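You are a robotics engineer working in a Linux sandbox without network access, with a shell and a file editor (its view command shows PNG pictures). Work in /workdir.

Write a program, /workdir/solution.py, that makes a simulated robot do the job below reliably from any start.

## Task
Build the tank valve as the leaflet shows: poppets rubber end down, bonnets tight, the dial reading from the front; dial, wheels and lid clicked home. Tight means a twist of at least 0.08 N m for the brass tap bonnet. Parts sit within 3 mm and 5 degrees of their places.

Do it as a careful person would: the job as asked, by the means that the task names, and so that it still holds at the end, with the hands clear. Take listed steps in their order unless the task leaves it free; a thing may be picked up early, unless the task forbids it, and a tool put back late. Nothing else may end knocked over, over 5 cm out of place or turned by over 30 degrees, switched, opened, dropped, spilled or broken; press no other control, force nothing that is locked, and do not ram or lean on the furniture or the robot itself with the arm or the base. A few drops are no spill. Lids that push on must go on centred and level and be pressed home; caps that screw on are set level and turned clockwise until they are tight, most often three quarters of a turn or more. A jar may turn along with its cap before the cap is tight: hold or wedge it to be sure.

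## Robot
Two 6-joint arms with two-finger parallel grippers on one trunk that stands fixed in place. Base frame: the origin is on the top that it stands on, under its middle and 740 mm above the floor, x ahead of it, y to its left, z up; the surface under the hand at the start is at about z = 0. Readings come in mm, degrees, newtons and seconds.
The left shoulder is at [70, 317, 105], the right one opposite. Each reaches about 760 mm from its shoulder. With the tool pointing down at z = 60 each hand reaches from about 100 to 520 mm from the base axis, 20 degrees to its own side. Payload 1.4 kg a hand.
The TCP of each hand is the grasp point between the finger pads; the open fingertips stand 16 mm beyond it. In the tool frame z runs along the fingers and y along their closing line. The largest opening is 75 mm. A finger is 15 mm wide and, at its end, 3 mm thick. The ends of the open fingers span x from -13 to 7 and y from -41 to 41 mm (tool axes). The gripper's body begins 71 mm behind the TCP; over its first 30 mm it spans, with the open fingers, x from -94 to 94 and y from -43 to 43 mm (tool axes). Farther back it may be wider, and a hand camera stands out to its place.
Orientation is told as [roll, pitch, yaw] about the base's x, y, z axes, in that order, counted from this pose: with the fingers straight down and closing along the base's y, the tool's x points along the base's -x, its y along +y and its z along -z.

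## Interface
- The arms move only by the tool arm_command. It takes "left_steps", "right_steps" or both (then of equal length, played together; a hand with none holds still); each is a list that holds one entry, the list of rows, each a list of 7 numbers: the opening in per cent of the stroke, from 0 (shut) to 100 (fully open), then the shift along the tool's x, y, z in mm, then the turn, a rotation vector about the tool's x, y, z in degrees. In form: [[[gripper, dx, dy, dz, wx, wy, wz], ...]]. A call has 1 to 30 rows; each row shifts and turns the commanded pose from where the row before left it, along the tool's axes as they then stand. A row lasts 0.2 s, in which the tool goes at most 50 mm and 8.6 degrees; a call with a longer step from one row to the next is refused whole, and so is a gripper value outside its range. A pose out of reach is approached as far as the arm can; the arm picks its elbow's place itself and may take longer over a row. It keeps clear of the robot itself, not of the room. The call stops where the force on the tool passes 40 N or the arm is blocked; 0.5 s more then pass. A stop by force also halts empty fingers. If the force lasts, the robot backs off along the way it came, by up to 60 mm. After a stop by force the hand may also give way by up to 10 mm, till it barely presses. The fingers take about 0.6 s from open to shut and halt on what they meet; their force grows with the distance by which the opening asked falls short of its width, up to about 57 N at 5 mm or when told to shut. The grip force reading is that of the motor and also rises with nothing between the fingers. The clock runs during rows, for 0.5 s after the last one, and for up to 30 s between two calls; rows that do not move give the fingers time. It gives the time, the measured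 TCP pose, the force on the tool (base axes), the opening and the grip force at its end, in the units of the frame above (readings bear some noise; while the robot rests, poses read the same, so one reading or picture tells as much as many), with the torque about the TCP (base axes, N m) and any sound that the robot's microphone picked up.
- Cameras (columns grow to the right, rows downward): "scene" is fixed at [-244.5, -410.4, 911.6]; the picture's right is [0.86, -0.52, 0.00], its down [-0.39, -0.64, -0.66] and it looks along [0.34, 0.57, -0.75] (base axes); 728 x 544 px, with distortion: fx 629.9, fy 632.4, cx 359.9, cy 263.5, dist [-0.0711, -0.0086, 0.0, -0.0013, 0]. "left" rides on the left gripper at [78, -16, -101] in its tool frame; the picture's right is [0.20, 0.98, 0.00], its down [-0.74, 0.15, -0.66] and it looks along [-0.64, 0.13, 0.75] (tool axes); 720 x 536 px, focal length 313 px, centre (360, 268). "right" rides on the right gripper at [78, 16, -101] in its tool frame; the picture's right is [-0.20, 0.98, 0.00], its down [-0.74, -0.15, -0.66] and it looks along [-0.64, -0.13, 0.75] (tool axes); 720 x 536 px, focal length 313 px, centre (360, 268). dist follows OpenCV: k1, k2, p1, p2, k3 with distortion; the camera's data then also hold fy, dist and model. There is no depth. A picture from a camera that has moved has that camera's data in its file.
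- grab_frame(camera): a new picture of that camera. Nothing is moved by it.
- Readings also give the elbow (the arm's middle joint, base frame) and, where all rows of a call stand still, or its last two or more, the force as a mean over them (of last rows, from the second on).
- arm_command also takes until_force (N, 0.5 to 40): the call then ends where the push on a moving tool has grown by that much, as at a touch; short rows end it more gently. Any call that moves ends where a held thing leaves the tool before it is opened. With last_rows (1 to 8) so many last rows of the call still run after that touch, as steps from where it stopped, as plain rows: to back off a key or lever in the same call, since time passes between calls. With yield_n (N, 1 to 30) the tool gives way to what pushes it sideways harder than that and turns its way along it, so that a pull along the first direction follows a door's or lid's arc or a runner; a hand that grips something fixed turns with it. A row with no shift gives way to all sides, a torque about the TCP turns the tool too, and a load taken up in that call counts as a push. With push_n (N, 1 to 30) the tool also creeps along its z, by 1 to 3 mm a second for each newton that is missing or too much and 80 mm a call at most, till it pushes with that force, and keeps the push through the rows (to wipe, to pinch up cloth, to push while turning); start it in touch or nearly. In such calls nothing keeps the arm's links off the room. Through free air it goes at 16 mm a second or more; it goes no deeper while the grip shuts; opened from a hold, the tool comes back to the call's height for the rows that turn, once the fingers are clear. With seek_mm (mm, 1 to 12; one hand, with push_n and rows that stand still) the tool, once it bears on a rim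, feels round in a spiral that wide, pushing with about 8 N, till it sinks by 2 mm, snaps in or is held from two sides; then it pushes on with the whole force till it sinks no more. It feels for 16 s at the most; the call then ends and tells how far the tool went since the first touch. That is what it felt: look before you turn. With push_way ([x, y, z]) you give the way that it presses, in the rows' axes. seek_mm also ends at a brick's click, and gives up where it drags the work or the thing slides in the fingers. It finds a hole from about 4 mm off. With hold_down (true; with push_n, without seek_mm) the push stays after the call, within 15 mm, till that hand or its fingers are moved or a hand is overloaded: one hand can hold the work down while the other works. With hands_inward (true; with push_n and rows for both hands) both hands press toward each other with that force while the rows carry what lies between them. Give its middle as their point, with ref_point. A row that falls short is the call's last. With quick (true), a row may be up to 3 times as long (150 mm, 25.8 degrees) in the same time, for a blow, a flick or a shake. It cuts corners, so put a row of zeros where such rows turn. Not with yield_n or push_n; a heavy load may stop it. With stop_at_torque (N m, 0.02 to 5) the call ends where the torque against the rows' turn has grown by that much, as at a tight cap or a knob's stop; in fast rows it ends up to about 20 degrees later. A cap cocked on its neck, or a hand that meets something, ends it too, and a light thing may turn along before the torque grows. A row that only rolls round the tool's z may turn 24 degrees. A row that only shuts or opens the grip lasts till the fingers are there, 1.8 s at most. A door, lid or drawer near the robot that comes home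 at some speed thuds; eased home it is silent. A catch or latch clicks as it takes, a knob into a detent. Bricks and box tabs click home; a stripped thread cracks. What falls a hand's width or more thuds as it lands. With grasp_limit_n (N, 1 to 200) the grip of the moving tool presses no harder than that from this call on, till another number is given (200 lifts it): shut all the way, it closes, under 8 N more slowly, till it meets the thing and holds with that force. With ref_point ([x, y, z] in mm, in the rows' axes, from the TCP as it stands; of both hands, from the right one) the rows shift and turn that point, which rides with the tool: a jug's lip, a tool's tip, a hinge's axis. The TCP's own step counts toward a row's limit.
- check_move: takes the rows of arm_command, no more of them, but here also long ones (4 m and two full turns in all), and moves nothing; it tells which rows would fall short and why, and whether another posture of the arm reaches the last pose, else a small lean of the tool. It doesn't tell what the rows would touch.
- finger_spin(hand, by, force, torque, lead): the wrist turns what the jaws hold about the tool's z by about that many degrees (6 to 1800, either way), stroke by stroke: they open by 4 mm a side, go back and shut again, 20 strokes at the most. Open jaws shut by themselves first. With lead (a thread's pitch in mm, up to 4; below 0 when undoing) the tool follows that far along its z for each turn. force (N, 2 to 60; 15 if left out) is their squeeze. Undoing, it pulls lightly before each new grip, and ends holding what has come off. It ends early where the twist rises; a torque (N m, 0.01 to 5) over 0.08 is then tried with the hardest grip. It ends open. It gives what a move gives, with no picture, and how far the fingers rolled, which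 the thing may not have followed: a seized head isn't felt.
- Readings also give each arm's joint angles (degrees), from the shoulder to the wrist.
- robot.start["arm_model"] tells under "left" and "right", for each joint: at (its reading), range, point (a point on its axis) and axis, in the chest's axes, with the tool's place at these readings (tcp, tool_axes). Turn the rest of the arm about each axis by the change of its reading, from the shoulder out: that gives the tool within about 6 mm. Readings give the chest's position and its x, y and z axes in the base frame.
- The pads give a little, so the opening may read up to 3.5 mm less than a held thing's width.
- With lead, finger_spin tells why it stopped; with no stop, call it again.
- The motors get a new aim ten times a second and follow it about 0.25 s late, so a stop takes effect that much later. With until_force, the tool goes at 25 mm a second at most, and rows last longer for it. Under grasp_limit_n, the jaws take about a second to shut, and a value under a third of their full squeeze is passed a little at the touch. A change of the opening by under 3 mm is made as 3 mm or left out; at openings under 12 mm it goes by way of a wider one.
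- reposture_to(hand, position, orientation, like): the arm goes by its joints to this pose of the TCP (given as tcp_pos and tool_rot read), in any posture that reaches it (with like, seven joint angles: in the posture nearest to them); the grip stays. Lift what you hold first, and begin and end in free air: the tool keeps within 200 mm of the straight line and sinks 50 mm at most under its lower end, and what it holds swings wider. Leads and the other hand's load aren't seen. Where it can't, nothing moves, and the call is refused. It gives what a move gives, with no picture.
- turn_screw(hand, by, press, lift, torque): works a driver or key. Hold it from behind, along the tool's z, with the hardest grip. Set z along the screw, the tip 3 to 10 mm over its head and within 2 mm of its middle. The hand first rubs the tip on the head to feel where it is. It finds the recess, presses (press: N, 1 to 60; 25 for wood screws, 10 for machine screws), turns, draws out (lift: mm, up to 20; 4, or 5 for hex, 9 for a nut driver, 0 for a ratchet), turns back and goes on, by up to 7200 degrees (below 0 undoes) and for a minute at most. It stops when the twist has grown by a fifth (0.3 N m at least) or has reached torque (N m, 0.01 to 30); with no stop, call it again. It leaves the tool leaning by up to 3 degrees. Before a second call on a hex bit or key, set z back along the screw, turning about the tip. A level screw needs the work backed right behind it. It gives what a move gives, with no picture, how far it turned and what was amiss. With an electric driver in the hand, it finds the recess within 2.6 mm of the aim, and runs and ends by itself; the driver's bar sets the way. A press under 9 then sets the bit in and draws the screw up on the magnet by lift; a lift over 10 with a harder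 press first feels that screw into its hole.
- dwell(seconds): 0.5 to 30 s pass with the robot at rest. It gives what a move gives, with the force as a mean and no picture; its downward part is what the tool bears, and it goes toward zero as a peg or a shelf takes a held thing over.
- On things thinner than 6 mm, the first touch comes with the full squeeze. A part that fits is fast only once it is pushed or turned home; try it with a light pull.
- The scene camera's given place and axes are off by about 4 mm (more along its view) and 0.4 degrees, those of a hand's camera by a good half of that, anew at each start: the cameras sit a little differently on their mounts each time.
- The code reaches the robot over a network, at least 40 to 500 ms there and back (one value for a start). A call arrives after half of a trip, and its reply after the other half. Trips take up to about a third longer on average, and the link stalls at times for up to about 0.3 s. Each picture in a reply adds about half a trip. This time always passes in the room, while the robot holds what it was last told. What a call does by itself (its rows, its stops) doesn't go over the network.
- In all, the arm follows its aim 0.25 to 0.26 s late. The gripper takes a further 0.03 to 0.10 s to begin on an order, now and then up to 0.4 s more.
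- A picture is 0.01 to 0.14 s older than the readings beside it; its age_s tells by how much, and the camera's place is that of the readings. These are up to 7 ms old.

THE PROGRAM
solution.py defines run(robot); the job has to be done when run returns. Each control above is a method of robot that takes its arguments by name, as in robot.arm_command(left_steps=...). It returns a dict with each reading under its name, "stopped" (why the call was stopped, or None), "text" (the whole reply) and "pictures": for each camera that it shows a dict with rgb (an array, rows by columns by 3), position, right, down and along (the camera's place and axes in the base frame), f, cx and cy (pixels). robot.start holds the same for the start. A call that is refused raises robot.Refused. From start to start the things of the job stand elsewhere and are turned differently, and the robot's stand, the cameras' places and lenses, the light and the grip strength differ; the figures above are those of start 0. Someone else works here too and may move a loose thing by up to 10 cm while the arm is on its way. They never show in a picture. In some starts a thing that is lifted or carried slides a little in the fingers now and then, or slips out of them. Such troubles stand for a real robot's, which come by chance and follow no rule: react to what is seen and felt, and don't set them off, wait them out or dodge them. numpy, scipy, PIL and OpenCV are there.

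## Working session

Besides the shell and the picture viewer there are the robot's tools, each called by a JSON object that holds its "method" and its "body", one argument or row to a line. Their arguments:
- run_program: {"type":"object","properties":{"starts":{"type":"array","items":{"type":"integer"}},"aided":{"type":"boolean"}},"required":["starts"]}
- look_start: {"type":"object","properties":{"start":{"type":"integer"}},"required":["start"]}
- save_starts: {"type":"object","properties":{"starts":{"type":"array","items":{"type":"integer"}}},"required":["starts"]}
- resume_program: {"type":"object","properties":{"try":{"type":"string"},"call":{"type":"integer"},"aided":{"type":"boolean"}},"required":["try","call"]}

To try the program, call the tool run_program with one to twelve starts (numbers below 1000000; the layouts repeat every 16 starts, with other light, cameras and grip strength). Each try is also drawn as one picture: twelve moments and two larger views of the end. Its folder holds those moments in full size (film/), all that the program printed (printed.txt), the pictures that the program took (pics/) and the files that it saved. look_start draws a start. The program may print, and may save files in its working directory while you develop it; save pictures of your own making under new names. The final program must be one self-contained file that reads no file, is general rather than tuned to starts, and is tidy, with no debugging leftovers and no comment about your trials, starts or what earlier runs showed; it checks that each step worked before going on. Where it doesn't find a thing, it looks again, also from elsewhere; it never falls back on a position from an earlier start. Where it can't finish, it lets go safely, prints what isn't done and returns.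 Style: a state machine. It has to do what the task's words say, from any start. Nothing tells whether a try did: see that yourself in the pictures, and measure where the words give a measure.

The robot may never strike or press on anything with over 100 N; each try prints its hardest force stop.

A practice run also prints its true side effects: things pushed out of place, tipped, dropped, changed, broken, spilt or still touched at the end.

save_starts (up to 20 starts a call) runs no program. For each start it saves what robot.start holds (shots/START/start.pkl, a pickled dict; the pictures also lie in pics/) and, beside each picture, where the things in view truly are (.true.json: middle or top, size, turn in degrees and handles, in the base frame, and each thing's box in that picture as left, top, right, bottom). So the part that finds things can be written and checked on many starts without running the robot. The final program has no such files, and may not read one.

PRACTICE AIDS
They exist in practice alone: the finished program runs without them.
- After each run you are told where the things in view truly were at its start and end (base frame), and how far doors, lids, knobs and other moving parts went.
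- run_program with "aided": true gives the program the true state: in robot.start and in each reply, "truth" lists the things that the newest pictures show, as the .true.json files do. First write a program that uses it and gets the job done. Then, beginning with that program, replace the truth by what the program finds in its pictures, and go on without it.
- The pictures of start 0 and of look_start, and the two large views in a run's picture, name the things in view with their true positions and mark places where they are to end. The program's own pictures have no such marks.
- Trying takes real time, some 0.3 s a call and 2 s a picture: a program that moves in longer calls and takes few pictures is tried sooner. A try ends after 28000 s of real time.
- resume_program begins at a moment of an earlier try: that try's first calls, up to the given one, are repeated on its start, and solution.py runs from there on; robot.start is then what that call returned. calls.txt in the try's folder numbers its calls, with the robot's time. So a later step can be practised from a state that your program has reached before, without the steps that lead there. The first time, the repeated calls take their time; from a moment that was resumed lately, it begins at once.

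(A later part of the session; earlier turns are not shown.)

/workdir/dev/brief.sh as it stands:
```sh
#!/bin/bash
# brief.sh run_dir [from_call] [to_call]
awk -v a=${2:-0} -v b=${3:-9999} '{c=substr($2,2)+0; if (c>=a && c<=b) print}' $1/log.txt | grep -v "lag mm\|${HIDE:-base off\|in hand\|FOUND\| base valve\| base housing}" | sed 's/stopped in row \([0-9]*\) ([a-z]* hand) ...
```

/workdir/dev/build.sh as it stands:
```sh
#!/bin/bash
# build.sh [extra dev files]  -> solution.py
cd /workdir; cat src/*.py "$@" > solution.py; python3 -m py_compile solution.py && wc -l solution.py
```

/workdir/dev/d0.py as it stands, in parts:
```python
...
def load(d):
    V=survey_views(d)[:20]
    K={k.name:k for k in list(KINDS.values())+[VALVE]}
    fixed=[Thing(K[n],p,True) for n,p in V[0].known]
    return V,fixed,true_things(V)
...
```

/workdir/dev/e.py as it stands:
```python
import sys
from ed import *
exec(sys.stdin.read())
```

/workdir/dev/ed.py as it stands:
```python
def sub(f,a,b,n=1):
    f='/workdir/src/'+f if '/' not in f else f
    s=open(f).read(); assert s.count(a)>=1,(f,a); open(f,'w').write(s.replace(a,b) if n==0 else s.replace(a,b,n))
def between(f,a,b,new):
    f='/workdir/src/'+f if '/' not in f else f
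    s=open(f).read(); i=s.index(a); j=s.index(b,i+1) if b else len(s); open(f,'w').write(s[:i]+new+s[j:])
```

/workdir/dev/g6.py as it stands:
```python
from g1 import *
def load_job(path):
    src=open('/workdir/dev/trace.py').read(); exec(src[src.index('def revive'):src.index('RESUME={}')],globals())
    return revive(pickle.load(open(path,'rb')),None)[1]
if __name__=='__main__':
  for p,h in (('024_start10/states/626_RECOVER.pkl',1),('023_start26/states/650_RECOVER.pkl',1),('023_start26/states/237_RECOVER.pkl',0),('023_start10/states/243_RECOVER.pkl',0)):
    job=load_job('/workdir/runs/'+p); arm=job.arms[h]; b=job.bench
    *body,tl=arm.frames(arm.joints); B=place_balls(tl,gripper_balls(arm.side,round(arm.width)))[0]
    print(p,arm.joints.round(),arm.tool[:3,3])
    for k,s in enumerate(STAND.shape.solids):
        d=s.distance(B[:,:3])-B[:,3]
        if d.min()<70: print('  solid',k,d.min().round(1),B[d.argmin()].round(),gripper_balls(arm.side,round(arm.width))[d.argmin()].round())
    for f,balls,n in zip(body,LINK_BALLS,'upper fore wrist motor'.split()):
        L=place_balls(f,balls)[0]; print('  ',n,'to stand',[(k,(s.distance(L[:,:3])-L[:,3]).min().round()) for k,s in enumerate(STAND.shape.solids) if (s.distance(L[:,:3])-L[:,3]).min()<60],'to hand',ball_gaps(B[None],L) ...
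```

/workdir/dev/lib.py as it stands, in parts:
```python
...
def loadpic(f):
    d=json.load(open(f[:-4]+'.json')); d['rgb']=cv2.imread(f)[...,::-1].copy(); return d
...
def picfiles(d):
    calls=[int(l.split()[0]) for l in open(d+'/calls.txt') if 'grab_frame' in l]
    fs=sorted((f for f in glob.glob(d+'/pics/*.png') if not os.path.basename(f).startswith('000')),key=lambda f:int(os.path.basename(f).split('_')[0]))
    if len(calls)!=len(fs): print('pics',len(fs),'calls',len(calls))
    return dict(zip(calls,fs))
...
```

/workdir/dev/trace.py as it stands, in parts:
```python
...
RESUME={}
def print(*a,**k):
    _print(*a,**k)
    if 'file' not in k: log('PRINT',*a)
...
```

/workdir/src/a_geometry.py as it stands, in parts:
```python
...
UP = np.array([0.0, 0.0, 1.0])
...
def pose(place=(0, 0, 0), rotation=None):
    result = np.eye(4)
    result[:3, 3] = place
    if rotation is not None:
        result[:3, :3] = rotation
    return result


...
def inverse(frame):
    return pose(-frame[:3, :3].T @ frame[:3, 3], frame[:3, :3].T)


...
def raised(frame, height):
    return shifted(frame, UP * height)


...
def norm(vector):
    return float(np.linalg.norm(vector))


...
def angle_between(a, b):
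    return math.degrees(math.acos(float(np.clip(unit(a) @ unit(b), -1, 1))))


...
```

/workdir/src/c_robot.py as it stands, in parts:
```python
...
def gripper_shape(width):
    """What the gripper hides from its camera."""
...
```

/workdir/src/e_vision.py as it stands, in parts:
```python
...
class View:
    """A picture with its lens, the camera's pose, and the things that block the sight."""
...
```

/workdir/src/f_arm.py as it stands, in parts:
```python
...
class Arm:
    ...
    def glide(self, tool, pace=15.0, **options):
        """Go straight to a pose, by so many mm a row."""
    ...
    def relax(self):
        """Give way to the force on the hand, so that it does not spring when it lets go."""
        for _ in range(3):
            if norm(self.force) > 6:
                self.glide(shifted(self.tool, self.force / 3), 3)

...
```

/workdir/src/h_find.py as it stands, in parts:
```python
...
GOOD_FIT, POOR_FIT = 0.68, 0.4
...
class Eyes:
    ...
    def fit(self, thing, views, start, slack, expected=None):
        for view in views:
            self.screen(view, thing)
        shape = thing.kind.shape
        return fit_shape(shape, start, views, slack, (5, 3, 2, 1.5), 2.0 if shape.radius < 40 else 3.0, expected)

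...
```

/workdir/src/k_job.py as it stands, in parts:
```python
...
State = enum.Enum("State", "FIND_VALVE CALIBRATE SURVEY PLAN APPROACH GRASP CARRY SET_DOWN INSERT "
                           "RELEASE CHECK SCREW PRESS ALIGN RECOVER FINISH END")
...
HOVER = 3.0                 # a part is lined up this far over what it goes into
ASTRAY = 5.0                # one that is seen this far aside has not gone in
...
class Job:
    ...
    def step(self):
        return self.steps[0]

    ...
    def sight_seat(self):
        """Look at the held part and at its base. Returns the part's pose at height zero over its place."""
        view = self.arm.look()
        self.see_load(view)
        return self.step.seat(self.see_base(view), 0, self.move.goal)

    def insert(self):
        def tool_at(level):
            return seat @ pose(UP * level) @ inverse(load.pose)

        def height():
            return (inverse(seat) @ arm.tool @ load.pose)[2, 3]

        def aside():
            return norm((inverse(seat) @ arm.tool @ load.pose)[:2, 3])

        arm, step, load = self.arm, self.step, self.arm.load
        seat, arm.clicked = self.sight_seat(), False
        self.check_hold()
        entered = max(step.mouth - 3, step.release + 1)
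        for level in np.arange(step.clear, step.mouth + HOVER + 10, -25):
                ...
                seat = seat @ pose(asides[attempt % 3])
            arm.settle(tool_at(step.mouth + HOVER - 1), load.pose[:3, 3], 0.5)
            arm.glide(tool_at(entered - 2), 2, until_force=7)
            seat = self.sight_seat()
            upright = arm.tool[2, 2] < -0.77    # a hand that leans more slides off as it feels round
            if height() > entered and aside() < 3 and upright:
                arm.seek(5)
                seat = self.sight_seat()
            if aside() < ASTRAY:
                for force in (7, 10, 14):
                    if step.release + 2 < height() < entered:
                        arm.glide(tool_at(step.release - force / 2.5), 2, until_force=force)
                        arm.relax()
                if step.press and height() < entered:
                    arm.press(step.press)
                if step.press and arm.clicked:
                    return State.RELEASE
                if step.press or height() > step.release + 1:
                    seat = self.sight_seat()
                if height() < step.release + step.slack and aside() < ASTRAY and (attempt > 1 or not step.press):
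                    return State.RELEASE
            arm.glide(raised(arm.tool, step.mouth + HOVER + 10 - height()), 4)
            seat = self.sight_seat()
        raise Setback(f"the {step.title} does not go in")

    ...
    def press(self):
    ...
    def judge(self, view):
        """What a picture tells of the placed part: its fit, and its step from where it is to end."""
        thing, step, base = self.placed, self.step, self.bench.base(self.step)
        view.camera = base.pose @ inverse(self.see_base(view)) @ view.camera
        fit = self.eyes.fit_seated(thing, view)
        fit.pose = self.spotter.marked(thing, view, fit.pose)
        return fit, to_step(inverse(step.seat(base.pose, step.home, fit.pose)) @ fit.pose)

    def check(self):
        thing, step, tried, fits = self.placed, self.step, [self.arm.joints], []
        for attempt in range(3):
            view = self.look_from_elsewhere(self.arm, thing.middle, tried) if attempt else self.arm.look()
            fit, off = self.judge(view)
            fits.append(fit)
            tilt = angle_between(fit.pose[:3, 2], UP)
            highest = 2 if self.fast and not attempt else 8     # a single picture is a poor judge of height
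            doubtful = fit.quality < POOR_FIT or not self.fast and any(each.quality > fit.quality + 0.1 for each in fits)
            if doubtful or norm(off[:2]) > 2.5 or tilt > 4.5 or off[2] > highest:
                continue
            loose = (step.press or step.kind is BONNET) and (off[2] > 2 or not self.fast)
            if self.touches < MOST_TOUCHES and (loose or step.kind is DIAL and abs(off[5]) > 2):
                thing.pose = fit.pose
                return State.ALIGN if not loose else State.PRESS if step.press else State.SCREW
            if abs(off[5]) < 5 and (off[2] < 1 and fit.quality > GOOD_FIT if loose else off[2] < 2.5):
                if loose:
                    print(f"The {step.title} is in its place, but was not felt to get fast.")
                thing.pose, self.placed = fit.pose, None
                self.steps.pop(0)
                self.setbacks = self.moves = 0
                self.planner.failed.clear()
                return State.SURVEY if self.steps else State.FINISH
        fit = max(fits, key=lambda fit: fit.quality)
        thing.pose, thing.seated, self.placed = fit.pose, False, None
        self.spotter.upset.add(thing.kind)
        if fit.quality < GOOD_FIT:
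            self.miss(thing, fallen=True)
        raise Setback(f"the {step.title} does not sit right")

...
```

```bash
cd /workdir; python3 dev/e.py <<'E'
sub('k_job.py','''            return norm((inverse(seat) @ arm.tool @ load.pose)[:2, 3])

''','''            return norm((inverse(seat) @ arm.tool @ load.pose)[:2, 3])

        def down_to(level):
            return height() < level and aside() < ASTRAY

''')
between('k_job.py','''            if aside() < ASTRAY:
''','''            arm.glide(raised(arm.tool, step.mouth + HOVER + 10''','''            for force in (7, 10, 14):
                if down_to(entered) and height() > step.release + 2:
                    arm.glide(tool_at(step.release - force / 2.5), 2, until_force=force)
                    arm.relax()
            if step.press and down_to(entered):
                arm.press(step.press)
            if step.press and arm.clicked:
                return State.RELEASE
            if step.press or not down_to(step.release + 1):
                seat = self.sight_seat()
            if down_to(step.release + step.slack) and (attempt > 1 or not step.press):
                return State.RELEASE
''')
sub('k_job.py','''            doubtful = fit.quality < POOR_FIT or not self.fast and any(each.quality > fit.quality + 0.1 for each in fits)
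            if doubtful or norm''','''            least = POOR_FIT if self.fast else max(POOR_FIT, *(each.quality - 0.1 for each in fits))
            if fit.quality < least or norm''')
E
dev/build.sh dev/trace.py; awk 'length>120' src/*.py
cat > dev/ck6.py <<'E'
"""the judge on the first picture of every CHECK state, against what the log told"""
from g6 import *
def one(f):
    d=f.split('/states')[0]; c=int(f.split('/')[-1][:3]); job=load_job(f); P=picfiles(d)
    if c+1 not in P: return
    arm=job.arm; v=View(loadpic(P[c+1])); v.camera,v.joints=arm.camera,arm.joints; v.hand=[(gripper_shape(round(arm.width)), inverse(arm.mount), 1.5)]
    t=time.time(); fit,off=job.judge(v); t=time.time()-t
    return d.split('/')[-1],c,job.step.kind.name,job.fast,fit.quality,off,angle_between(fit.pose[:3,2],UP),t
if __name__=='__main__':
    F=sorted(sum([glob.glob('/workdir/runs/%s_start*/states/*_CHECK.pkl'%r) for r in sys.argv[1:]],[]))
    with Pool(2) as p: R=[r for r in p.map(one,F) if r]
    old={(r[0],r[1]):r for r in pickle.load(open('/workdir/dev/ck1.pkl','rb'))}
    print(len(R),'time',np.mean([r[-1] for r in R]),'median lateral',np.median([norm(r[5][:2]) for r in R]),np.median([norm(r[5][:2]) for r in old.values()]))
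    for r in R:
        o=old.get((r[0],r[1]))
        if r[4]<0.5 or norm(r[5][:2])>2 or r[6]>4.5 or r[5][2]>2 and not(r[2]=='bonnet' and not r[3]): print(*r[:4],'q %.2f'%r[4],r[5].round(1),'old',*(['%.2f'%o[4],o[5].round(1)] if o else []))
E
cd dev; time OMP_NUM_THREADS=1 python3 ck6.py 029 031 032
```

```text
2779 solution.py
518 time 0.6582791584338921 median lateral 0.36847194341015665 0.36931025355359026
029_start166 456 hose stub False q 0.76 [ 1.1 -0.2  2.1  0.2  0.2 -0.1] old 0.76 [ 1.1 -0.2  2.1  0.2  0.2 -0.1]
029_start169 83 poppet False q 0.78 [ 0.2  0.1  2.1 -0.6  0.   0. ] old 0.78 [ 0.2  0.1  2.1 -0.6  0.   0. ]
029_start169 380 red wheel True q 0.53 [ 0.   0.4  1.  -2.9  3.7  0.1] old 0.53 [ 0.   0.4  1.  -2.9  3.7  0.1]
029_start173 480 green wheel True q 0.58 [-1.7 -0.5  4.   2.4 -4.4  0.1] old 0.58 [-1.7 -0.5  4.   2.4 -4.4  0.1]
029_start174 504 red wheel True q 0.51 [ 0.1  0.2  0.8  4.7 -2.1  0.1] old 0.51 [ 0.1  0.2  0.8  4.7 -2.1  0.1]
029_start175 468 hose stub False q 0.87 [ 1.2  2.2  2.   0.5 -0.  -0.3] old 0.87 [ 1.2  2.2  2.   0.5 -0.  -0.3]
029_start177 299 bonnet True q 0.76 [ 1.   0.7  2.3  1.   0.6 -0. ] old 0.76 [ 1.   0.7  2.3  1.   0.6 -0. ]
031_start178 342 rotor False q 0.71 [ 0.1 -0.   2.1  0.1  0.1 -0. ] old 0.71 [ 0.1 -0.   2.1  0.1  0.1 -0. ]
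031_start179 458 hose stub False q 0.86 [ 1.2  1.9  1.9  0.7 -0.  -0.4] old 0.86 [ 1.2  1.9  1.9  0.7 -0.  -0.4]
031_start182 338 bonnet True q 0.71 [ 0.8  0.4  2.1 -0.8  0.7  0. ] old 0.71 [ 0.8  0.4  2.1 -0.8  0.7  0. ]
031_start182 596 hose stub False q 0.82 [ 1.   1.9  1.2  0.5 -0.1 -0.1] old 0.82 [ 1.   1.9  1.2  0.5 -0.1 -0.1]
031_start185 81 poppet False q 0.85 [-0.1  0.2  2.2 -0.6 -0.1 -0. ] old 0.85 [-0.1  0.2  2.2 -0.6 -0.1 -0. ]
031_start189 112 poppet False q 0.90 [ 0.1  0.   2.1 -0.2  0.7  0. ] old 0.90 [ 0.1  0.   2.1 -0.2  0.7  0. ]
031_start189 433 green wheel True q 0.57 [-1.2 -0.5  3.2  1.4 -4.1  0. ] old 0.57 [-1.2 -0.5  3.2  1.4 -4.1  0. ]
031_start189 445 green wheel False q 0.63 [-1.2 -0.6  6.4  0.7 -5.2  0. ] old 0.63 [-1.2 -0.6  6.4  0.7 -5.2  0. ]
031_start189 462 green wheel False q 0.59 [-1.2 -0.3  3.8 -0.7 -3.5 -0. ] old 0.59 [-1.2 -0.3  3.8 -0.7 -3.5 -0. ]
031_start189 477 green wheel False q 0.59 [-0.9 -0.1  4.3 -1.6 -5.5 -0.1] old 0.59 [-0.9 -0.1  4.3 -1.6 -5.5 -0.1]
032_start191 431 hose stub False q 0.86 [ 0.8  1.9  1.9  0.6  0.5 -0.4] old 0.86 [ 0.8  1.9  1.9  0.6  0.5 -0.4]
032_start194 470 hose stub False q 0.86 [ 0.7  2.3  1.4  0.1  0.5 -0.1] old 0.86 [ 0.7  2.3  1.4  0.1  0.5 -0.1]
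032_start195 664 hose stub False q 0.88 [ 1.2  2.   1.8  0.6 -0.2 -0.2] old 0.88 [ 1.2  2.   1.8  0.6 -0.2 -0.2]
032_start196 293 bonnet True q 0.75 [-0.8  0.4  2.2 -0.9  0.1  0. ] old 0.75 [-0.8  0.4  2.2 -0.9  0.1  0. ]
032_start196 516 lid True q 0.83 [-1.2  2.1 -3.6 -0.7  0.5 -1.3] old 0.83 [-0.2 -0.5  0.4  0.4 -0.1  0. ]
032_start197 454 green wheel True q 0.59 [ 0.2  0.   0.8  1.6  4.3 -0.1] old 0.59 [ 0.2  0.   0.8  1.6  4.3 -0.1]
032_start199 515 hose stub False q 0.87 [ 1.3  1.9  2.   0.6 -0.2 -0.4] old 0.87 [ 1.3  1.9  2.   0.6 -0.2 -0.4]
032_start199 548 lid False q 0.64 [-6.7  0.4  3.1  0.6  0.8 -0.7] old 0.49 [-0.3 -0.3  2.2 -0.6  0.3 -1.5]
032_start199 563 lid False q 0.66 [-6.8  0.9  1.6  0.4  0.4 -0.9] old 0.54 [-2.2  0.6  3.3 -1.1  2.5 -0.5]
032_start199 574 lid False q 0.84 [-7.2  0.5  3.5 -0.1  3.3 -0.3] old 0.68 [-2.4  0.6  2.9 -0.8  3.5 -0.4]
032_start199 593 lid False q 0.83 [-6.9  0.3  3.4 -0.1  3.3 -0.3] old 0.54 [-1.1  1.  -0.   1.1 -0.8 -1.2]
032_start199 603 lid False q 0.65 [-6.2  0.7  1.2  1.   0.4 -1.1] old 0.55 [-2.   1.8 -4.7  1.9 -0.4 -1.3]
real	2m58.544s
user	5m44.179s
sys	0m5.646s
```

```bash
cd /workdir; cp -r src bak/src_033pre; cat dev/res.sh; dev/res.sh runs/032_start199 548_CHECK
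```

```text
#!/bin/bash
# res.sh run_dir call_STATE [extra]: build a solution.py that resumes from that snapshot
cd /workdir; python3 - $1/states/$2.pkl ${2%_*} > v/resume.py <<'P'
import sys,zlib,base64
print("RESUME.update(call=%d,data=%r)"%(int(sys.argv[2]),base64.b64encode(zlib.compress(open(sys.argv[1],'rb').read())).decode()))
P
dev/build.sh dev/trace.py v/resume.py "${@:3}"
2780 solution.py
```

{"method": "resume_program", "body": {
  "try": "runs/032_start199",
  "call": 548
}}

```text
start 199: the program ran to its end; ended at 1317 s after 34 calls; force stops 0; side effects: none; picture: runs/033_start199/film.png
truly, at the start (base frame, mm): tap poppet middle [380.0, 125.0, 24.0], turned -99.0 degrees; tap poppet middle [173.0, -78.0, 14.0], turned 62.0 degrees; gauge magnet rotor middle [457.0, -43.0, 10.0], turned 147.0 degrees; yellow valve housing middle [313.0, -405.0, 38.0], turned -169.0 degrees; vent hose stub middle [400.0, -236.0, 19.0], turned 120.0 degrees; vent hose stub middle [146.0, -191.0, 19.0], turned -93.0 degrees; brass tap bonnet middle [137.0, 181.0, 16.0], turned -86.0 degrees; red hand wheel middle [260.0, 147.0, 8.0], turned 117.0 degrees; brass tap bonnet middle [232.0, 254.0, 11.0], turned 93.0 degrees; green hand wheel middle [449.0, 63.0, 8.0], turned 80.0 degrees; level dial middle [347.0, 326.0, 8.0], turned 34.0 degrees; clear housing lid middle [572.0, 192.0, 14.0], turned 107.0 degrees; small drilled block middle [377.0, 105.0, 11.0], turned -99.0 degrees; tank valve leaflet middle [655.0, -268.0, 133.0], turned -96.0 degrees
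truly, at the end (base frame, mm): yellow valve housing middle [315.0, -100.0, 78.0], turned -90.0 degrees; vent hose stub middle [315.0, -178.0, 97.0], turned -90.0 degrees; vent hose stub middle [316.0, -22.0, 97.0], turned 90.0 degrees; brass tap bonnet middle [329.0, -73.0, 88.0], turned 120.0 degrees; red hand wheel middle [329.0, -73.0, 101.0], turned 90.0 degrees; brass tap bonnet middle [329.0, -127.0, 88.0], turned 179.0 degrees; green hand wheel middle [329.0, -127.0, 101.0], turned 58.0 degrees; level dial middle [293.0, -100.0, 82.0], turned -91.0 degrees; clear housing lid middle [315.0, -100.0, 123.0], turned 89.0 degrees
Setback: the lid does not sit right
The valve is built.
```

```bash
cd /workdir; ls runs | tail -3; W=190 dev/brief.sh runs/033_start199 548 600 | head -70; dev/res.sh runs/032_start199 529_INSERT
```

```text
032_start200
032_start201
033_start199
c548 CHECK
c549 check lid q0.58 750 at [323.3 -99.7 123.7] tilt 1.3 yaw 179.6
c549 off [-7.5 0.8 1.7 -0.2 1.3 -0.4] likeness fast False
c550 arm l 23 t1258 tcp [237.5, 7.0, 199.9] F [0.9, -0.2, 0.6] w 14.6
c551 dwe l 0 {'seconds': 0.5} t1259 tcp [237.4, 6.9, 199.8] F [0.6, 0.3, 1.0] w 14.6
c552 check lid q0.75 428 at [320.1 -98.2 126.6] tilt 0.9 yaw 179.2
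c552 off [-4.2 -0.6 4.7 0.3 0.9 -0.8] likeness fast False
c553 arm l 17 t1264 tcp [240.7, -1.8, 154.7] F [-0.3, 1.0, -1.9] w 14.6
c554 arm l 17 t1268 tcp [233.9, -70.6, 200.9] F [-0.1, 1.0, 0.4] w 14.6
c555 dwe l 0 {'seconds': 0.5} t1270 tcp [233.9, -70.6, 200.9] F [0.2, 1.1, 0.8] w 14.6
c556 check lid q0.90 470 at [322.8 -98.8 125.5] tilt 3.2 yaw 179.7
c556 off [-7.5 -0.1 3.5 -0.1 3.2 -0.3] likeness fast False
c556 PRINT Setback: the lid does not sit right
c556 RECOVER
c556 SURVEY
c556 PLAN
c556 MOVE lid right cost 3.2 from [322.8 -98.8 125.5] tilt 10/8 w 37 bite 5 final
c556 APPROACH
c557 arm l 25 t1277 tcp [285.6, 298.2, 433.9] F [0.0, -1.1, 0.1] w 14.6
c558 dwe l 0 {'seconds': 0.5} t1278 tcp [285.5, 298.2, 433.9] F [0.2, 0.9, -0.2] w 14.6
c559 arm r 13 t1282 tcp [320.0, -94.6, 190.9] F [-1.8, -0.1, -0.9] w 58.9
c560 dwe r 0 {'seconds': 0.5} t1283 tcp [320.1, -94.6, 191.0] F [-0.9, -1.2, -1.7] w 58.9
c561 confirm lid True at [323. -99. 125.6] tilt 3 yaw 180 doubt 1.1 scores [0.71, 0.36, 0.29, 0.22]
c561 GRASP
c562 arm r 2 t1285 tcp [319.6, -94.9, 169.3] F [1.1, 0.6, 0.5] w 58.9
c563 arm r 5 u12 t1287 tcp [320.5, -93.9, 146.8] F [0.3, -0.2, 0.4] w 58.9
c564 arm r 3 {'grasp_limit_n': 57.0} t1289 tcp [320.8, -94.4, 146.6] F [-0.7, 0.5, 0.8] w 36.5
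c565 arm r 5 t1290 tcp [321.6, -93.1, 191.5] F [-0.4, -2.0, -3.1] w 36.5
c566 load lid q0.85 750 at [323.5 -97. 170.7] tilt 3.3 yaw 179.9
c566 CARRY
c567 arm r 8 t1294 tcp [314.3, -93.8, 166.0] F [1.2, 0.4, -0.5] w 36.5
c568 dwe r 0 {'seconds': 0.5} t1295 tcp [314.2, -93.8, 165.9] F [1.2, 0.5, -0.3] w 36.5
c568 INSERT
c569 load lid q0.82 750 at [315.4 -98. 145.3] tilt 0.4 yaw 179.8
c569 over seat [ 1.8 -0.9 132.1 0.5 0.2 0.2]
c570 arm r 3 u10 t1298 tcp [316.8, -95.3, 152.6] F [0.0, 0.8, 0.2] w 36.5
c571 load lid q0.79 750 at [318. -99.5 132. ] tilt 0.2 yaw 179.6
c571 over seat [ -0.6 0.2 118.6 -0.1 -0.1 0.1]
c572 arm r 1 t1300 tcp [315.9, -94.8, 151.8] F [1.6, 1.0, -0.2] w 36.5
c573 arm r 4 u7 t1301 tcp [314.9, -94.5, 146.1] F [0.3, 0.4, -0.3] w 36.5
c574 load lid q0.85 750 at [316.3 -98.7 125.5] tilt 0.1 yaw 179.5
c574 over seat [ 0.3 0.3 112.1 -0.2 0.2 -0.2]
c575 arm r 7 {'until_force': np.float64(13.5)} t1304 tcp [315.0, -95.1, 144.2] F [1.0, 0.7, 1.4] w 36.5 STOP5
c576 arm r 10 {'until_force': np.float64(22.5)} t1306 tcp [316.1, -95.2, 142.7] F [-1.8, 0.1, 1.8] w 36.5 heard: snap STOP6
c576 RELEASE
c577 arm r 3 t1308 tcp [314.7, -95.8, 141.3] F [-0.3, -0.5, 0.0] w 46.6
c578 arm r 3 t1309 tcp [315.5, -96.3, 164.0] F [0.2, -0.6, -0.4] w 46.6
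c578 CHECK
c579 check lid q0.83 731 at [315.9 -98.8 121.4] tilt 0.1 yaw 179.8
c579 off [ 0.2 0. -0.6 0.1 0.1 -0.3] likeness fast True
c579 FINISH
c580 arm r 14 t1314 tcp [286.8, -299.7, 430.8] F [0.2, 0.3, 1.0] w 46.6
c581 dwe r 0 {'seconds': 0.5} t1315 tcp [286.5, -299.1, 431.7] F [-0.2, -0.7, -1.1] w 46.6
c582 dwe r 0 {'seconds': 0.5} t1317 tcp [286.5, -299.1, 431.7] F [0.9, -0.1, -0.5] w 46.6
c582 PRINT The valve is built.
2780 solution.py
```

{"method": "resume_program", "body": {
  "try": "runs/032_start199",
  "call": 529
}}

```text
start 199: the program ran to its end; ended at 1232 s after 16 calls; force stops 0; side effects: none; picture: runs/034_start199/film.png
truly, at the start (base frame, mm): tap poppet middle [380.0, 125.0, 24.0], turned -99.0 degrees; tap poppet middle [173.0, -78.0, 14.0], turned 62.0 degrees; gauge magnet rotor middle [457.0, -43.0, 10.0], turned 147.0 degrees; yellow valve housing middle [313.0, -405.0, 38.0], turned -169.0 degrees; vent hose stub middle [400.0, -236.0, 19.0], turned 120.0 degrees; vent hose stub middle [146.0, -191.0, 19.0], turned -93.0 degrees; brass tap bonnet middle [137.0, 181.0, 16.0], turned -86.0 degrees; red hand wheel middle [260.0, 147.0, 8.0], turned 117.0 degrees; brass tap bonnet middle [232.0, 254.0, 11.0], turned 93.0 degrees; green hand wheel middle [449.0, 63.0, 8.0], turned 80.0 degrees; level dial middle [347.0, 326.0, 8.0], turned 34.0 degrees; clear housing lid middle [572.0, 192.0, 14.0], turned 107.0 degrees; small drilled block middle [377.0, 105.0, 11.0], turned -99.0 degrees; tank valve leaflet middle [655.0, -268.0, 133.0], turned -96.0 degrees
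truly, at the end (base frame, mm): yellow valve housing middle [315.0, -100.0, 78.0], turned -90.0 degrees; vent hose stub middle [315.0, -178.0, 97.0], turned -90.0 degrees; vent hose stub middle [316.0, -22.0, 97.0], turned 90.0 degrees; brass tap bonnet middle [329.0, -73.0, 88.0], turned 120.0 degrees; red hand wheel middle [329.0, -73.0, 101.0], turned 90.0 degrees; green hand wheel middle [329.0, -127.0, 101.0], turned 58.0 degrees; level dial middle [293.0, -100.0, 82.0], turned -91.0 degrees; clear housing lid middle [315.0, -100.0, 123.0], turned 90.0 degrees
The valve is built.
```

```bash
cd /workdir; cp -r src bak/src_035; dev/build.sh dev/trace.py; grep -c "RESUME.update" solution.py
```

```text
2779 solution.py
0
```

{"method": "run_program", "body": {
  "starts": [202,203,204,205,206,207,208,209,210,211,212,213]
}}

```text
start 202: the program ran to its end; ended at 1700 s after 750 calls; force stops 0; side effects: none; picture: runs/035_start202/film.png
truly, at the start (base frame, mm): tap poppet middle [372.0, -285.0, 24.0], turned -28.0 degrees; tap poppet middle [408.0, -304.0, 24.0], turned -28.0 degrees; gauge magnet rotor middle [254.0, -361.0, 10.0], turned -95.0 degrees; yellow valve housing middle [753.0, 14.0, 38.0], turned -171.0 degrees; vent hose stub middle [615.0, -125.0, 19.0], turned -141.0 degrees; vent hose stub middle [750.0, -116.0, 19.0], turned -120.0 degrees; brass tap bonnet middle [221.0, -121.0, 16.0], turned -10.0 degrees; red hand wheel middle [318.0, -23.0, 8.0], turned 99.0 degrees; brass tap bonnet middle [121.0, -170.0, 11.0], turned -95.0 degrees; green hand wheel middle [313.0, -101.0, 8.0], turned 142.0 degrees; level dial middle [109.0, -92.0, 8.0], turned -1.0 degrees; clear housing lid middle [221.0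, 137.0, 14.0], turned 46.0 degrees; small drilled block middle [390.0, -294.0, 11.0], turned -28.0 degrees; tank valve leaflet middle [595.0, 227.0, 133.0], turned -4.0 degrees
truly, at the end (base frame, mm): yellow valve housing middle [500.0, -85.0, 78.0], turned 0.0 degrees; vent hose stub middle [422.0, -86.0, 97.0], turned -180.0 degrees; vent hose stub middle [577.0, -85.0, 97.0], turned 0.0 degrees; brass tap bonnet middle [473.0, -71.0, 88.0], turned -150.0 degrees; red hand wheel middle [473.0, -71.0, 101.0], turned 59.0 degrees; green hand wheel middle [527.0, -71.0, 101.0], turned -91.0 degrees; level dial middle [500.0, -107.0, 82.0], turned -1.0 degrees; clear housing lid middle [500.0, -85.0, 123.0], turned 0.0 degrees; small drilled block middle [390.0, -294.0, 11.0], turned -28.0 degrees
Setback: the fingers did not get down to the bonnet
The valve is built.

start 203: the program ran to its end; ended at 1147 s after 522 calls; force stops 0; side effects: none; picture: runs/035_start203/film.png
truly, at the start (base frame, mm): tap poppet middle [151.0, 169.0, 24.0], turned -78.0 degrees; tap poppet middle [151.0, 38.0, 14.0], turned 49.0 degrees; gauge magnet rotor middle [273.0, 406.0, 10.0], turned -171.0 degrees; yellow valve housing middle [295.0, -298.0, 38.0], turned 22.0 degrees; vent hose stub middle [431.0, -361.0, 19.0], turned 116.0 degrees; vent hose stub middle [84.0, -142.0, 19.0], turned -46.0 degrees; red hand wheel middle [184.0, -82.0, 8.0], turned 45.0 degrees; brass tap bonnet middle [220.0, 304.0, 11.0], turned 159.0 degrees; green hand wheel middle [427.0, 380.0, 8.0], turned -163.0 degrees; level dial middle [336.0, 251.0, 8.0], turned -99.0 degrees; clear housing lid middle [460.0, 208.0, 14.0], turned 76.0 degrees;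 tank valve leaflet middle [608.0, -154.0, 133.0], turned -94.0 degrees; small drilled block middle [155.0, 150.0, 11.0], turned -78.0 degrees
truly, at the end (base frame, mm): yellow valve housing middle [315.0, 0.0, 78.0], turned 90.0 degrees; vent hose stub middle [314.0, -77.0, 97.0], turned -90.0 degrees; vent hose stub middle [315.0, 78.0, 97.0], turned 90.0 degrees; brass tap bonnet middle [329.0, 27.0, 88.0], turned -60.0 degrees; red hand wheel middle [329.0, 27.0, 101.0], turned 150.0 degrees; level dial middle [293.0, 0.0, 82.0], turned -90.0 degrees; clear housing lid middle [315.0, 0.0, 123.0], turned 90.0 degrees
The valve is built.

start 204: the program ran to its end; ended at 1165 s after 532 calls; force stops 0; side effects: none; picture: runs/035_start204/film.png
truly, at the start (base frame, mm): tap poppet middle [241.0, 57.0, 24.0], turned -116.0 degrees; gauge magnet rotor middle [529.0, 166.0, 10.0], turned 70.0 degrees; yellow valve housing middle [295.0, -315.0, 38.0], turned 166.0 degrees; vent hose stub middle [317.0, -473.0, 19.0], turned -67.0 degrees; vent hose stub middle [148.0, -333.0, 19.0], turned -160.0 degrees; brass tap bonnet middle [159.0, 81.0, 11.0], turned -100.0 degrees; red hand wheel middle [174.0, -34.0, 8.0], turned -28.0 degrees; brass tap bonnet middle [374.0, 174.0, 11.0], turned -1.0 degrees; green hand wheel middle [220.0, 345.0, 8.0], turned -178.0 degrees; level dial middle [232.0, 184.0, 8.0], turned -139.0 degrees; clear housing lid middle [566.0, 54.0, 14.0], turned 89.0 degrees; tank valve leaflet middle [578.0, -294.0, 133.0], turned -94.0 degrees; small drilled block middle [250.0, 75.0, 11.0], turned -116.0 degrees
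truly, at the end (base frame, mm): yellow valve housing middle [315.0, -100.0, 78.0], turned -90.0 degrees; vent hose stub middle [315.0, -22.0, 97.0], turned 90.0 degrees; vent hose stub middle [315.0, -177.0, 97.0], turned -90.0 degrees; red hand wheel middle [329.0, -73.0, 101.0], turned -30.0 degrees; green hand wheel middle [329.0, -127.0, 101.0], turned -1.0 degrees; level dial middle [293.0, -100.0, 82.0], turned -91.0 degrees; clear housing lid middle [315.0, -100.0, 123.0], turned 180.0 degrees
Setback: the hose stub has slipped out of the fingers
The valve is built.

start 205: the program ran to its end; ended at 1165 s after 585 calls; force stops 0; side effects: none; picture: runs/035_start205/film.png
truly, at the start (base frame, mm): tap poppet middle [343.0, 198.0, 24.0], turned -76.0 degrees; tap poppet middle [195.0, 52.0, 14.0], turned -32.0 degrees; gauge magnet rotor middle [97.0, 68.0, 10.0], turned -91.0 degrees; yellow valve housing middle [275.0, -241.0, 38.0], turned -123.0 degrees; vent hose stub middle [414.0, -225.0, 19.0], turned -68.0 degrees; vent hose stub middle [465.0, -409.0, 19.0], turned -30.0 degrees; brass tap bonnet middle [180.0, 197.0, 16.0], turned -120.0 degrees; red hand wheel middle [460.0, -96.0, 8.0], turned -166.0 degrees; brass tap bonnet middle [160.0, 357.0, 11.0], turned 24.0 degrees; green hand wheel middle [461.0, 48.0, 8.0], turned -164.0 degrees; level dial middle [219.0, 416.0, 8.0], turned 135.0 degrees; clear housing lid middle [481.0, 376.0, 14.0], turned 107.0 degrees; small drilled block middle [348.0, 179.0, 11.0], turned -76.0 degrees; tank valve leaflet middle [617.0, -28.0, 133.0], turned -92.0 degrees
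truly, at the end (base frame, mm): yellow valve housing middle [315.0, 0.0, 78.0], turned -90.0 degrees; vent hose stub middle [315.0, -78.0, 97.0], turned -90.0 degrees; vent hose stub middle [315.0, 77.0, 97.0], turned 89.0 degrees; red hand wheel middle [329.0, 27.0, 101.0], turned -150.0 degrees; green hand wheel middle [329.0, -27.0, 101.0], turned -179.0 degrees; level dial middle [293.0, 0.0, 82.0], turned -89.0 degrees; clear housing lid middle [315.0, 0.0, 123.0], turned -90.0 degrees; small drilled block middle [348.0, 179.0, 11.0], turned -77.0 degrees
Setback: the fingers did not get down to the bonnet
Setback: the fingers did not get down to the bonnet
Setback: the fingers did not get down to the bonnet
Setback: the housing has slid in the fingers
The valve is built.

start 206: the program ran to its end; ended at 1119 s after 585 calls; force stops 0; side effects: none; picture: runs/035_start206/film.png
truly, at the start (base frame, mm): tap poppet middle [128.0, -10.0, 24.0], turned -119.0 degrees; tap poppet middle [109.0, -45.0, 24.0], turned -119.0 degrees; gauge magnet rotor middle [336.0, -13.0, 10.0], turned 57.0 degrees; yellow valve housing middle [83.0, -614.0, 38.0], turned 24.0 degrees; vent hose stub middle [409.0, -454.0, 19.0], turned 54.0 degrees; vent hose stub middle [267.0, -313.0, 19.0], turned 66.0 degrees; brass tap bonnet middle [173.0, 106.0, 16.0], turned -85.0 degrees; red hand wheel middle [341.0, -84.0, 8.0], turned 81.0 degrees; brass tap bonnet middle [380.0, 244.0, 11.0], turned 87.0 degrees; green hand wheel middle [149.0, -208.0, 8.0], turned 24.0 degrees; clear housing lid middle [480.0, 112.0, 14.0], turned -64.0 degrees; tank valve leaflet middle [624.0, -258.0, 133.0], turned -85.0 degrees; small drilled block middle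 [118.0, -27.0, 11.0], turned -119.0 degrees
truly, at the end (base frame, mm): gauge magnet rotor middle [293.0, -200.0, 72.0], turned 103.0 degrees; yellow valve housing middle [315.0, -200.0, 78.0], turned -90.0 degrees; vent hose stub middle [315.0, -277.0, 97.0], turned -90.0 degrees; vent hose stub middle [315.0, -122.0, 97.0], turned 90.0 degrees; red hand wheel middle [329.0, -173.0, 101.0], turned -60.0 degrees; brass tap bonnet middle [329.0, -227.0, 88.0], turned -120.0 degrees; green hand wheel middle [329.0, -227.0, 101.0], turned -91.0 degrees; level dial middle [293.0, -200.0, 82.0], turned -91.0 degrees; clear housing lid middle [315.0, -200.0, 123.0], turned -90.0 degrees
Setback: the valve is not to be seen
Setback: the valve is not to be seen
Setback: the valve is not to be seen
Setback: the valve is not to be seen
Setback: the valve is not to be seen
Setback: the valve is not to be seen
The valve is built.

start 207: the program ran to its end; ended at 1122 s after 505 calls; force stops 0; side effects: none; picture: runs/035_start207/film.png
truly, at the start (base frame, mm): tap poppet middle [163.0, 62.0, 24.0], turned -70.0 degrees; tap poppet middle [245.0, 32.0, 14.0], turned 101.0 degrees; gauge magnet rotor middle [352.0, 215.0, 10.0], turned 166.0 degrees; yellow valve housing middle [352.0, -361.0, 38.0], turned -18.0 degrees; vent hose stub middle [131.0, -465.0, 19.0], turned -7.0 degrees; vent hose stub middle [464.0, -98.0, 19.0], turned -26.0 degrees; brass tap bonnet middle [287.0, 78.0, 11.0], turned 119.0 degrees; red hand wheel middle [145.0, -133.0, 8.0], turned 3.0 degrees; brass tap bonnet middle [273.0, 192.0, 11.0], turned 91.0 degrees; green hand wheel middle [198.0, 205.0, 8.0], turned 23.0 degrees; level dial middle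 [437.0, 302.0, 8.0], turned -114.0 degrees; clear housing lid middle [508.0, 160.0, 14.0], turned 144.0 degrees; tank valve leaflet middle [642.0, -175.0, 133.0], turned -85.0 degrees; small drilled block middle [170.0, 43.0, 11.0], turned -70.0 degrees
truly, at the end (base frame, mm): yellow valve housing middle [315.0, -100.0, 78.0], turned 90.0 degrees; vent hose stub middle [316.0, -23.0, 97.0], turned 90.0 degrees; vent hose stub middle [315.0, -178.0, 97.0], turned -90.0 degrees; brass tap bonnet middle [329.0, -73.0, 88.0], turned 59.0 degrees; red hand wheel middle [329.0, -73.0, 101.0], turned 60.0 degrees; brass tap bonnet middle [329.0, -127.0, 88.0], turned -180.0 degrees; green hand wheel middle [329.0, -127.0, 101.0], turned -32.0 degrees; level dial middle [293.0, -100.0, 82.0], turned -90.0 degrees; clear housing lid middle [315.0, -100.0, 123.0], turned 90.0 degrees
The valve is built.

start 208: the program ran to its end; ended at 1236 s after 587 calls; force stops 0; side effects: none; picture: runs/035_start208/film.png
truly, at the start (base frame, mm): tap poppet middle [156.0, 453.0, 24.0], turned -73.0 degrees; tap poppet middle [168.0, 415.0, 24.0], turned -73.0 degrees; gauge magnet rotor middle [340.0, 667.0, 10.0], turned -47.0 degrees; yellow valve housing middle [380.0, 0.0, 38.0], turned -169.0 degrees; vent hose stub middle [245.0, 59.0, 19.0], turned 179.0 degrees; vent hose stub middle [126.0, -158.0, 19.0], turned -62.0 degrees; brass tap bonnet middle [268.0, 510.0, 11.0], turned 38.0 degrees; red hand wheel middle [478.0, 231.0, 8.0], turned -73.0 degrees; brass tap bonnet middle [217.0, 573.0, 11.0], turned -135.0 degrees; green hand wheel middle [89.0, 641.0, 8.0], turned -93.0 degrees; level dial middle [302.0, 571.0, 8.0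], turned -82.0 degrees; clear housing lid middle [426.0, 495.0, 14.0], turned -82.0 degrees; small drilled block middle [162.0, 434.0, 11.0], turned -73.0 degrees
truly, at the end (base frame, mm): yellow valve housing middle [315.0, 250.0, 78.0], turned -90.0 degrees; vent hose stub middle [315.0, 172.0, 97.0], turned -90.0 degrees; vent hose stub middle [314.0, 327.0, 97.0], turned 90.0 degrees; brass tap bonnet middle [329.0, 223.0, 88.0], turned -58.0 degrees; red hand wheel middle [329.0, 277.0, 101.0], turned 120.0 degrees; brass tap bonnet middle [329.0, 277.0, 88.0], turned 120.0 degrees; green hand wheel middle [329.0, 223.0, 101.0], turned -120.0 degrees; level dial middle [293.0, 250.0, 82.0], turned -89.0 degrees; clear housing lid middle [315.0, 250.0, 123.0], turned -90.0 degrees
Setback: the bonnet has slipped out of the fingers
Setback: the rotor has slipped out of the fingers
The valve is built.

start 209: the program ran to its end; ended at 1148 s after 496 calls; force stops 0; side effects: none; picture: runs/035_start209/film.png
truly, at the start (base frame, mm): tap poppet middle [187.0, -86.0, 24.0], turned -94.0 degrees; tap poppet middle [333.0, -135.0, 14.0], turned -8.0 degrees; gauge magnet rotor middle [323.0, -50.0, 10.0], turned 23.0 degrees; yellow valve housing middle [135.0, -530.0, 38.0], turned 45.0 degrees; vent hose stub middle [374.0, -459.0, 19.0], turned 172.0 degrees; vent hose stub middle [199.0, -747.0, 19.0], turned 72.0 degrees; brass tap bonnet middle [275.0, -43.0, 16.0], turned -129.0 degrees; red hand wheel middle [406.0, -183.0, 8.0], turned 66.0 degrees; brass tap bonnet middle [188.0, 34.0, 11.0], turned 152.0 degrees; green hand wheel middle [382.0, 188.0, 8.0], turned -90.0 degrees; level dial middle [358.0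, 63.0, 8.0], turned -79.0 degrees; clear housing lid middle [520.0, 37.0, 14.0], turned -76.0 degrees; tank valve leaflet middle [596.0, -353.0, 133.0], turned -91.0 degrees; small drilled block middle [186.0, -106.0, 11.0], turned -94.0 degrees
truly, at the end (base frame, mm): tap poppet middle [329.0, -273.0, 76.0], turned -95.0 degrees; gauge magnet rotor middle [293.0, -300.0, 72.0], turned -112.0 degrees; yellow valve housing middle [315.0, -300.0, 78.0], turned 90.0 degrees; vent hose stub middle [316.0, -223.0, 97.0], turned 90.0 degrees; vent hose stub middle [315.0, -378.0, 97.0], turned -90.0 degrees; brass tap bonnet middle [329.0, -273.0, 88.0], turned -120.0 degrees; red hand wheel middle [329.0, -273.0, 101.0], turned 90.0 degrees; brass tap bonnet middle [329.0, -327.0, 88.0], turned -120.0 degrees; green hand wheel middle [329.0, -327.0, 101.0], turned -32.0 degrees; level dial middle [293.0, -300.0, 82.0], turned -91.0 degrees; clear housing lid middle [315.0, -300.0, 123.0], turned -91.0 degrees
The valve is built.

start 210: the program ran to its end; ended at 1125 s after 517 calls; force stops 0; side effects: none; picture: runs/035_start210/film.png
truly, at the start (base frame, mm): tap poppet middle [125.0, 6.0, 24.0], turned -77.0 degrees; tap poppet middle [171.0, -82.0, 14.0], turned -155.0 degrees; gauge magnet rotor middle [362.0, 300.0, 10.0], turned 77.0 degrees; yellow valve housing middle [378.0, -347.0, 38.0], turned 87.0 degrees; vent hose stub middle [236.0, -237.0, 19.0], turned 119.0 degrees; vent hose stub middle [350.0, -483.0, 19.0], turned 30.0 degrees; brass tap bonnet middle [154.0, 176.0, 16.0], turned -51.0 degrees; green hand wheel middle [278.0, 326.0, 8.0], turned 77.0 degrees; level dial middle [318.0, 187.0, 8.0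], turned 148.0 degrees; clear housing lid middle [455.0, 144.0, 14.0], turned 33.0 degrees; tank valve leaflet middle [578.0, -278.0, 133.0], turned -89.0 degrees; small drilled block middle [129.0, -14.0, 11.0], turned -77.0 degrees
truly, at the end (base frame, mm): yellow valve housing middle [315.0, -100.0, 78.0], turned 90.0 degrees; vent hose stub middle [315.0, -178.0, 97.0], turned -90.0 degrees; vent hose stub middle [315.0, -22.0, 97.0], turned 90.0 degrees; brass tap bonnet middle [329.0, -73.0, 88.0], turned -120.0 degrees; red hand wheel middle [329.0, -73.0, 101.0], turned 30.0 degrees; brass tap bonnet middle [329.0, -127.0, 88.0], turned -120.0 degrees; level dial middle [293.0, -100.0, 82.0], turned -91.0 degrees; clear housing lid middle [315.0, -100.0, 123.0], turned -90.0 degrees
The valve is built.

start 211: the program ran to its end; ended at 1082 s after 501 calls; force stops 0; side effects: none; picture: runs/035_start211/film.png
truly, at the start (base frame, mm): tap poppet middle [174.0, 80.0, 24.0], turned -76.0 degrees; tap poppet middle [192.0, -69.0, 14.0], turned 35.0 degrees; gauge magnet rotor middle [414.0, 0.0, 10.0], turned -63.0 degrees; yellow valve housing middle [425.0, -323.0, 38.0], turned -149.0 degrees; vent hose stub middle [406.0, -459.0, 19.0], turned 43.0 degrees; brass tap bonnet middle [328.0, 185.0, 16.0], turned -104.0 degrees; red hand wheel middle [129.0, -86.0, 8.0], turned -86.0 degrees; brass tap bonnet middle [173.0, 272.0, 11.0], turned 11.0 degrees; green hand wheel middle [50.0, 98.0, 8.0], turned 27.0 degrees; level dial middle [321.0, 236.0, 8.0], turned -94.0 degrees; clear housing lid middle [446.0, 119.0, 14.0], turned 174.0 degrees; tank valve leaflet middle [653.0, -135.0, 133.0], turned -91.0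 degrees; small drilled block middle [179.0, 60.0, 11.0], turned -76.0 degrees
truly, at the end (base frame, mm): yellow valve housing middle [315.0, -100.0, 78.0], turned -90.0 degrees; vent hose stub middle [315.0, -23.0, 97.0], turned 90.0 degrees; vent hose stub middle [316.0, -178.0, 97.0], turned -90.0 degrees; brass tap bonnet middle [329.0, -73.0, 88.0], turned -59.0 degrees; red hand wheel middle [329.0, -73.0, 101.0], turned -90.0 degrees; brass tap bonnet middle [329.0, -127.0, 88.0], turned 178.0 degrees; level dial middle [293.0, -100.0, 82.0], turned -90.0 degrees; clear housing lid middle [315.0, -100.0, 123.0], turned 90.0 degrees
The valve is built.

start 212: the program ran to its end; ended at 983 s after 478 calls; force stops 0; side effects: none; picture: runs/035_start212/film.png
truly, at the start (base frame, mm): tap poppet middle [352.0, 145.0, 24.0], turned -69.0 degrees; tap poppet middle [366.0, 108.0, 24.0], turned -69.0 degrees; gauge magnet rotor middle [416.0, 47.0, 10.0], turned -100.0 degrees; yellow valve housing middle [429.0, -302.0, 38.0], turned -80.0 degrees; vent hose stub middle [143.0, -159.0, 19.0], turned 24.0 degrees; vent hose stub middle [276.0, -590.0, 19.0], turned 37.0 degrees; red hand wheel middle [219.0, 57.0, 8.0], turned 32.0 degrees; brass tap bonnet middle [311.0, 212.0, 11.0], turned -179.0 degrees; green hand wheel middle [169.0, 227.0, 8.0], turned -150.0 degrees; level dial middle [410.0, 297.0, 8.0], turned -120.0 degrees; clear housing lid middle [593.0, 174.0, 14.0], turned -88.0 degrees; small drilled block middle [359.0, 126.0, 11.0], turned -69.0 degrees; tank valve leaflet middle [667.0, -224.0, 133.0], turned -90.0 degrees
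truly, at the end (base frame, mm): yellow valve housing middle [315.0, -100.0, 78.0], turned -90.0 degrees; vent hose stub middle [315.0, -178.0, 97.0], turned -90.0 degrees; vent hose stub middle [314.0, -23.0, 97.0], turned 90.0 degrees; brass tap bonnet middle [329.0, -73.0, 88.0], turned 180.0 degrees; red hand wheel middle [329.0, -73.0, 101.0], turned -90.0 degrees; brass tap bonnet middle [329.0, -127.0, 88.0], turned -180.0 degrees; green hand wheel middle [329.0, -127.0, 101.0], turned 91.0 degrees; level dial middle [293.0, -100.0, 82.0], turned -90.0 degrees; clear housing lid middle [315.0, -100.0, 123.0], turned -180.0 degrees
The valve is built.

start 213: the program ran to its end; ended at 1309 s after 534 calls; force stops 0; side effects: none; picture: runs/035_start213/film.png
truly, at the start (base frame, mm): tap poppet middle [276.0, -59.0, 24.0], turned -54.0 degrees; tap poppet middle [357.0, -152.0, 14.0], turned -14.0 degrees; gauge magnet rotor middle [356.0, 123.0, 10.0], turned -149.0 degrees; yellow valve housing middle [150.0, -520.0, 38.0], turned -148.0 degrees; vent hose stub middle [402.0, -553.0, 19.0], turned -39.0 degrees; vent hose stub middle [499.0, -360.0, 19.0], turned 6.0 degrees; brass tap bonnet middle [166.0, 28.0, 11.0], turned 174.0 degrees; red hand wheel middle [262.0, -166.0, 8.0], turned 27.0 degrees; brass tap bonnet middle [262.0, 18.0, 16.0], turned -57.0 degrees; green hand wheel middle [467.0, 64.0, 8.0], turned 99.0 degrees; level dial middle [255.0, 75.0, 8.0], turned 20.0 degrees; clear housing lid middle [457.0, -83.0, 14.0], turned 179.0 degrees; tank valve leaflet middle [660.0, -353.0, 133.0], turned -89.0 degrees; small drilled block middle [287.0, -75.0, 11.0], turned -54.0 degrees
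truly, at the end (base frame, mm): yellow valve housing middle [315.0, -300.0, 78.0], turned -90.0 degrees; vent hose stub middle [315.0, -223.0, 97.0], turned 90.0 degrees; brass tap bonnet middle [329.0, -327.0, 88.0], turned -120.0 degrees; red hand wheel middle [329.0, -273.0, 101.0], turned 30.0 degrees; green hand wheel middle [329.0, -327.0, 101.0], turned 60.0 degrees; level dial middle [293.0, -300.0, 82.0], turned -90.0 degrees; clear housing lid middle [315.0, -300.0, 123.0], turned 180.0 degrees
Setback: the hose stub has slipped out of the fingers
The valve is built.
```

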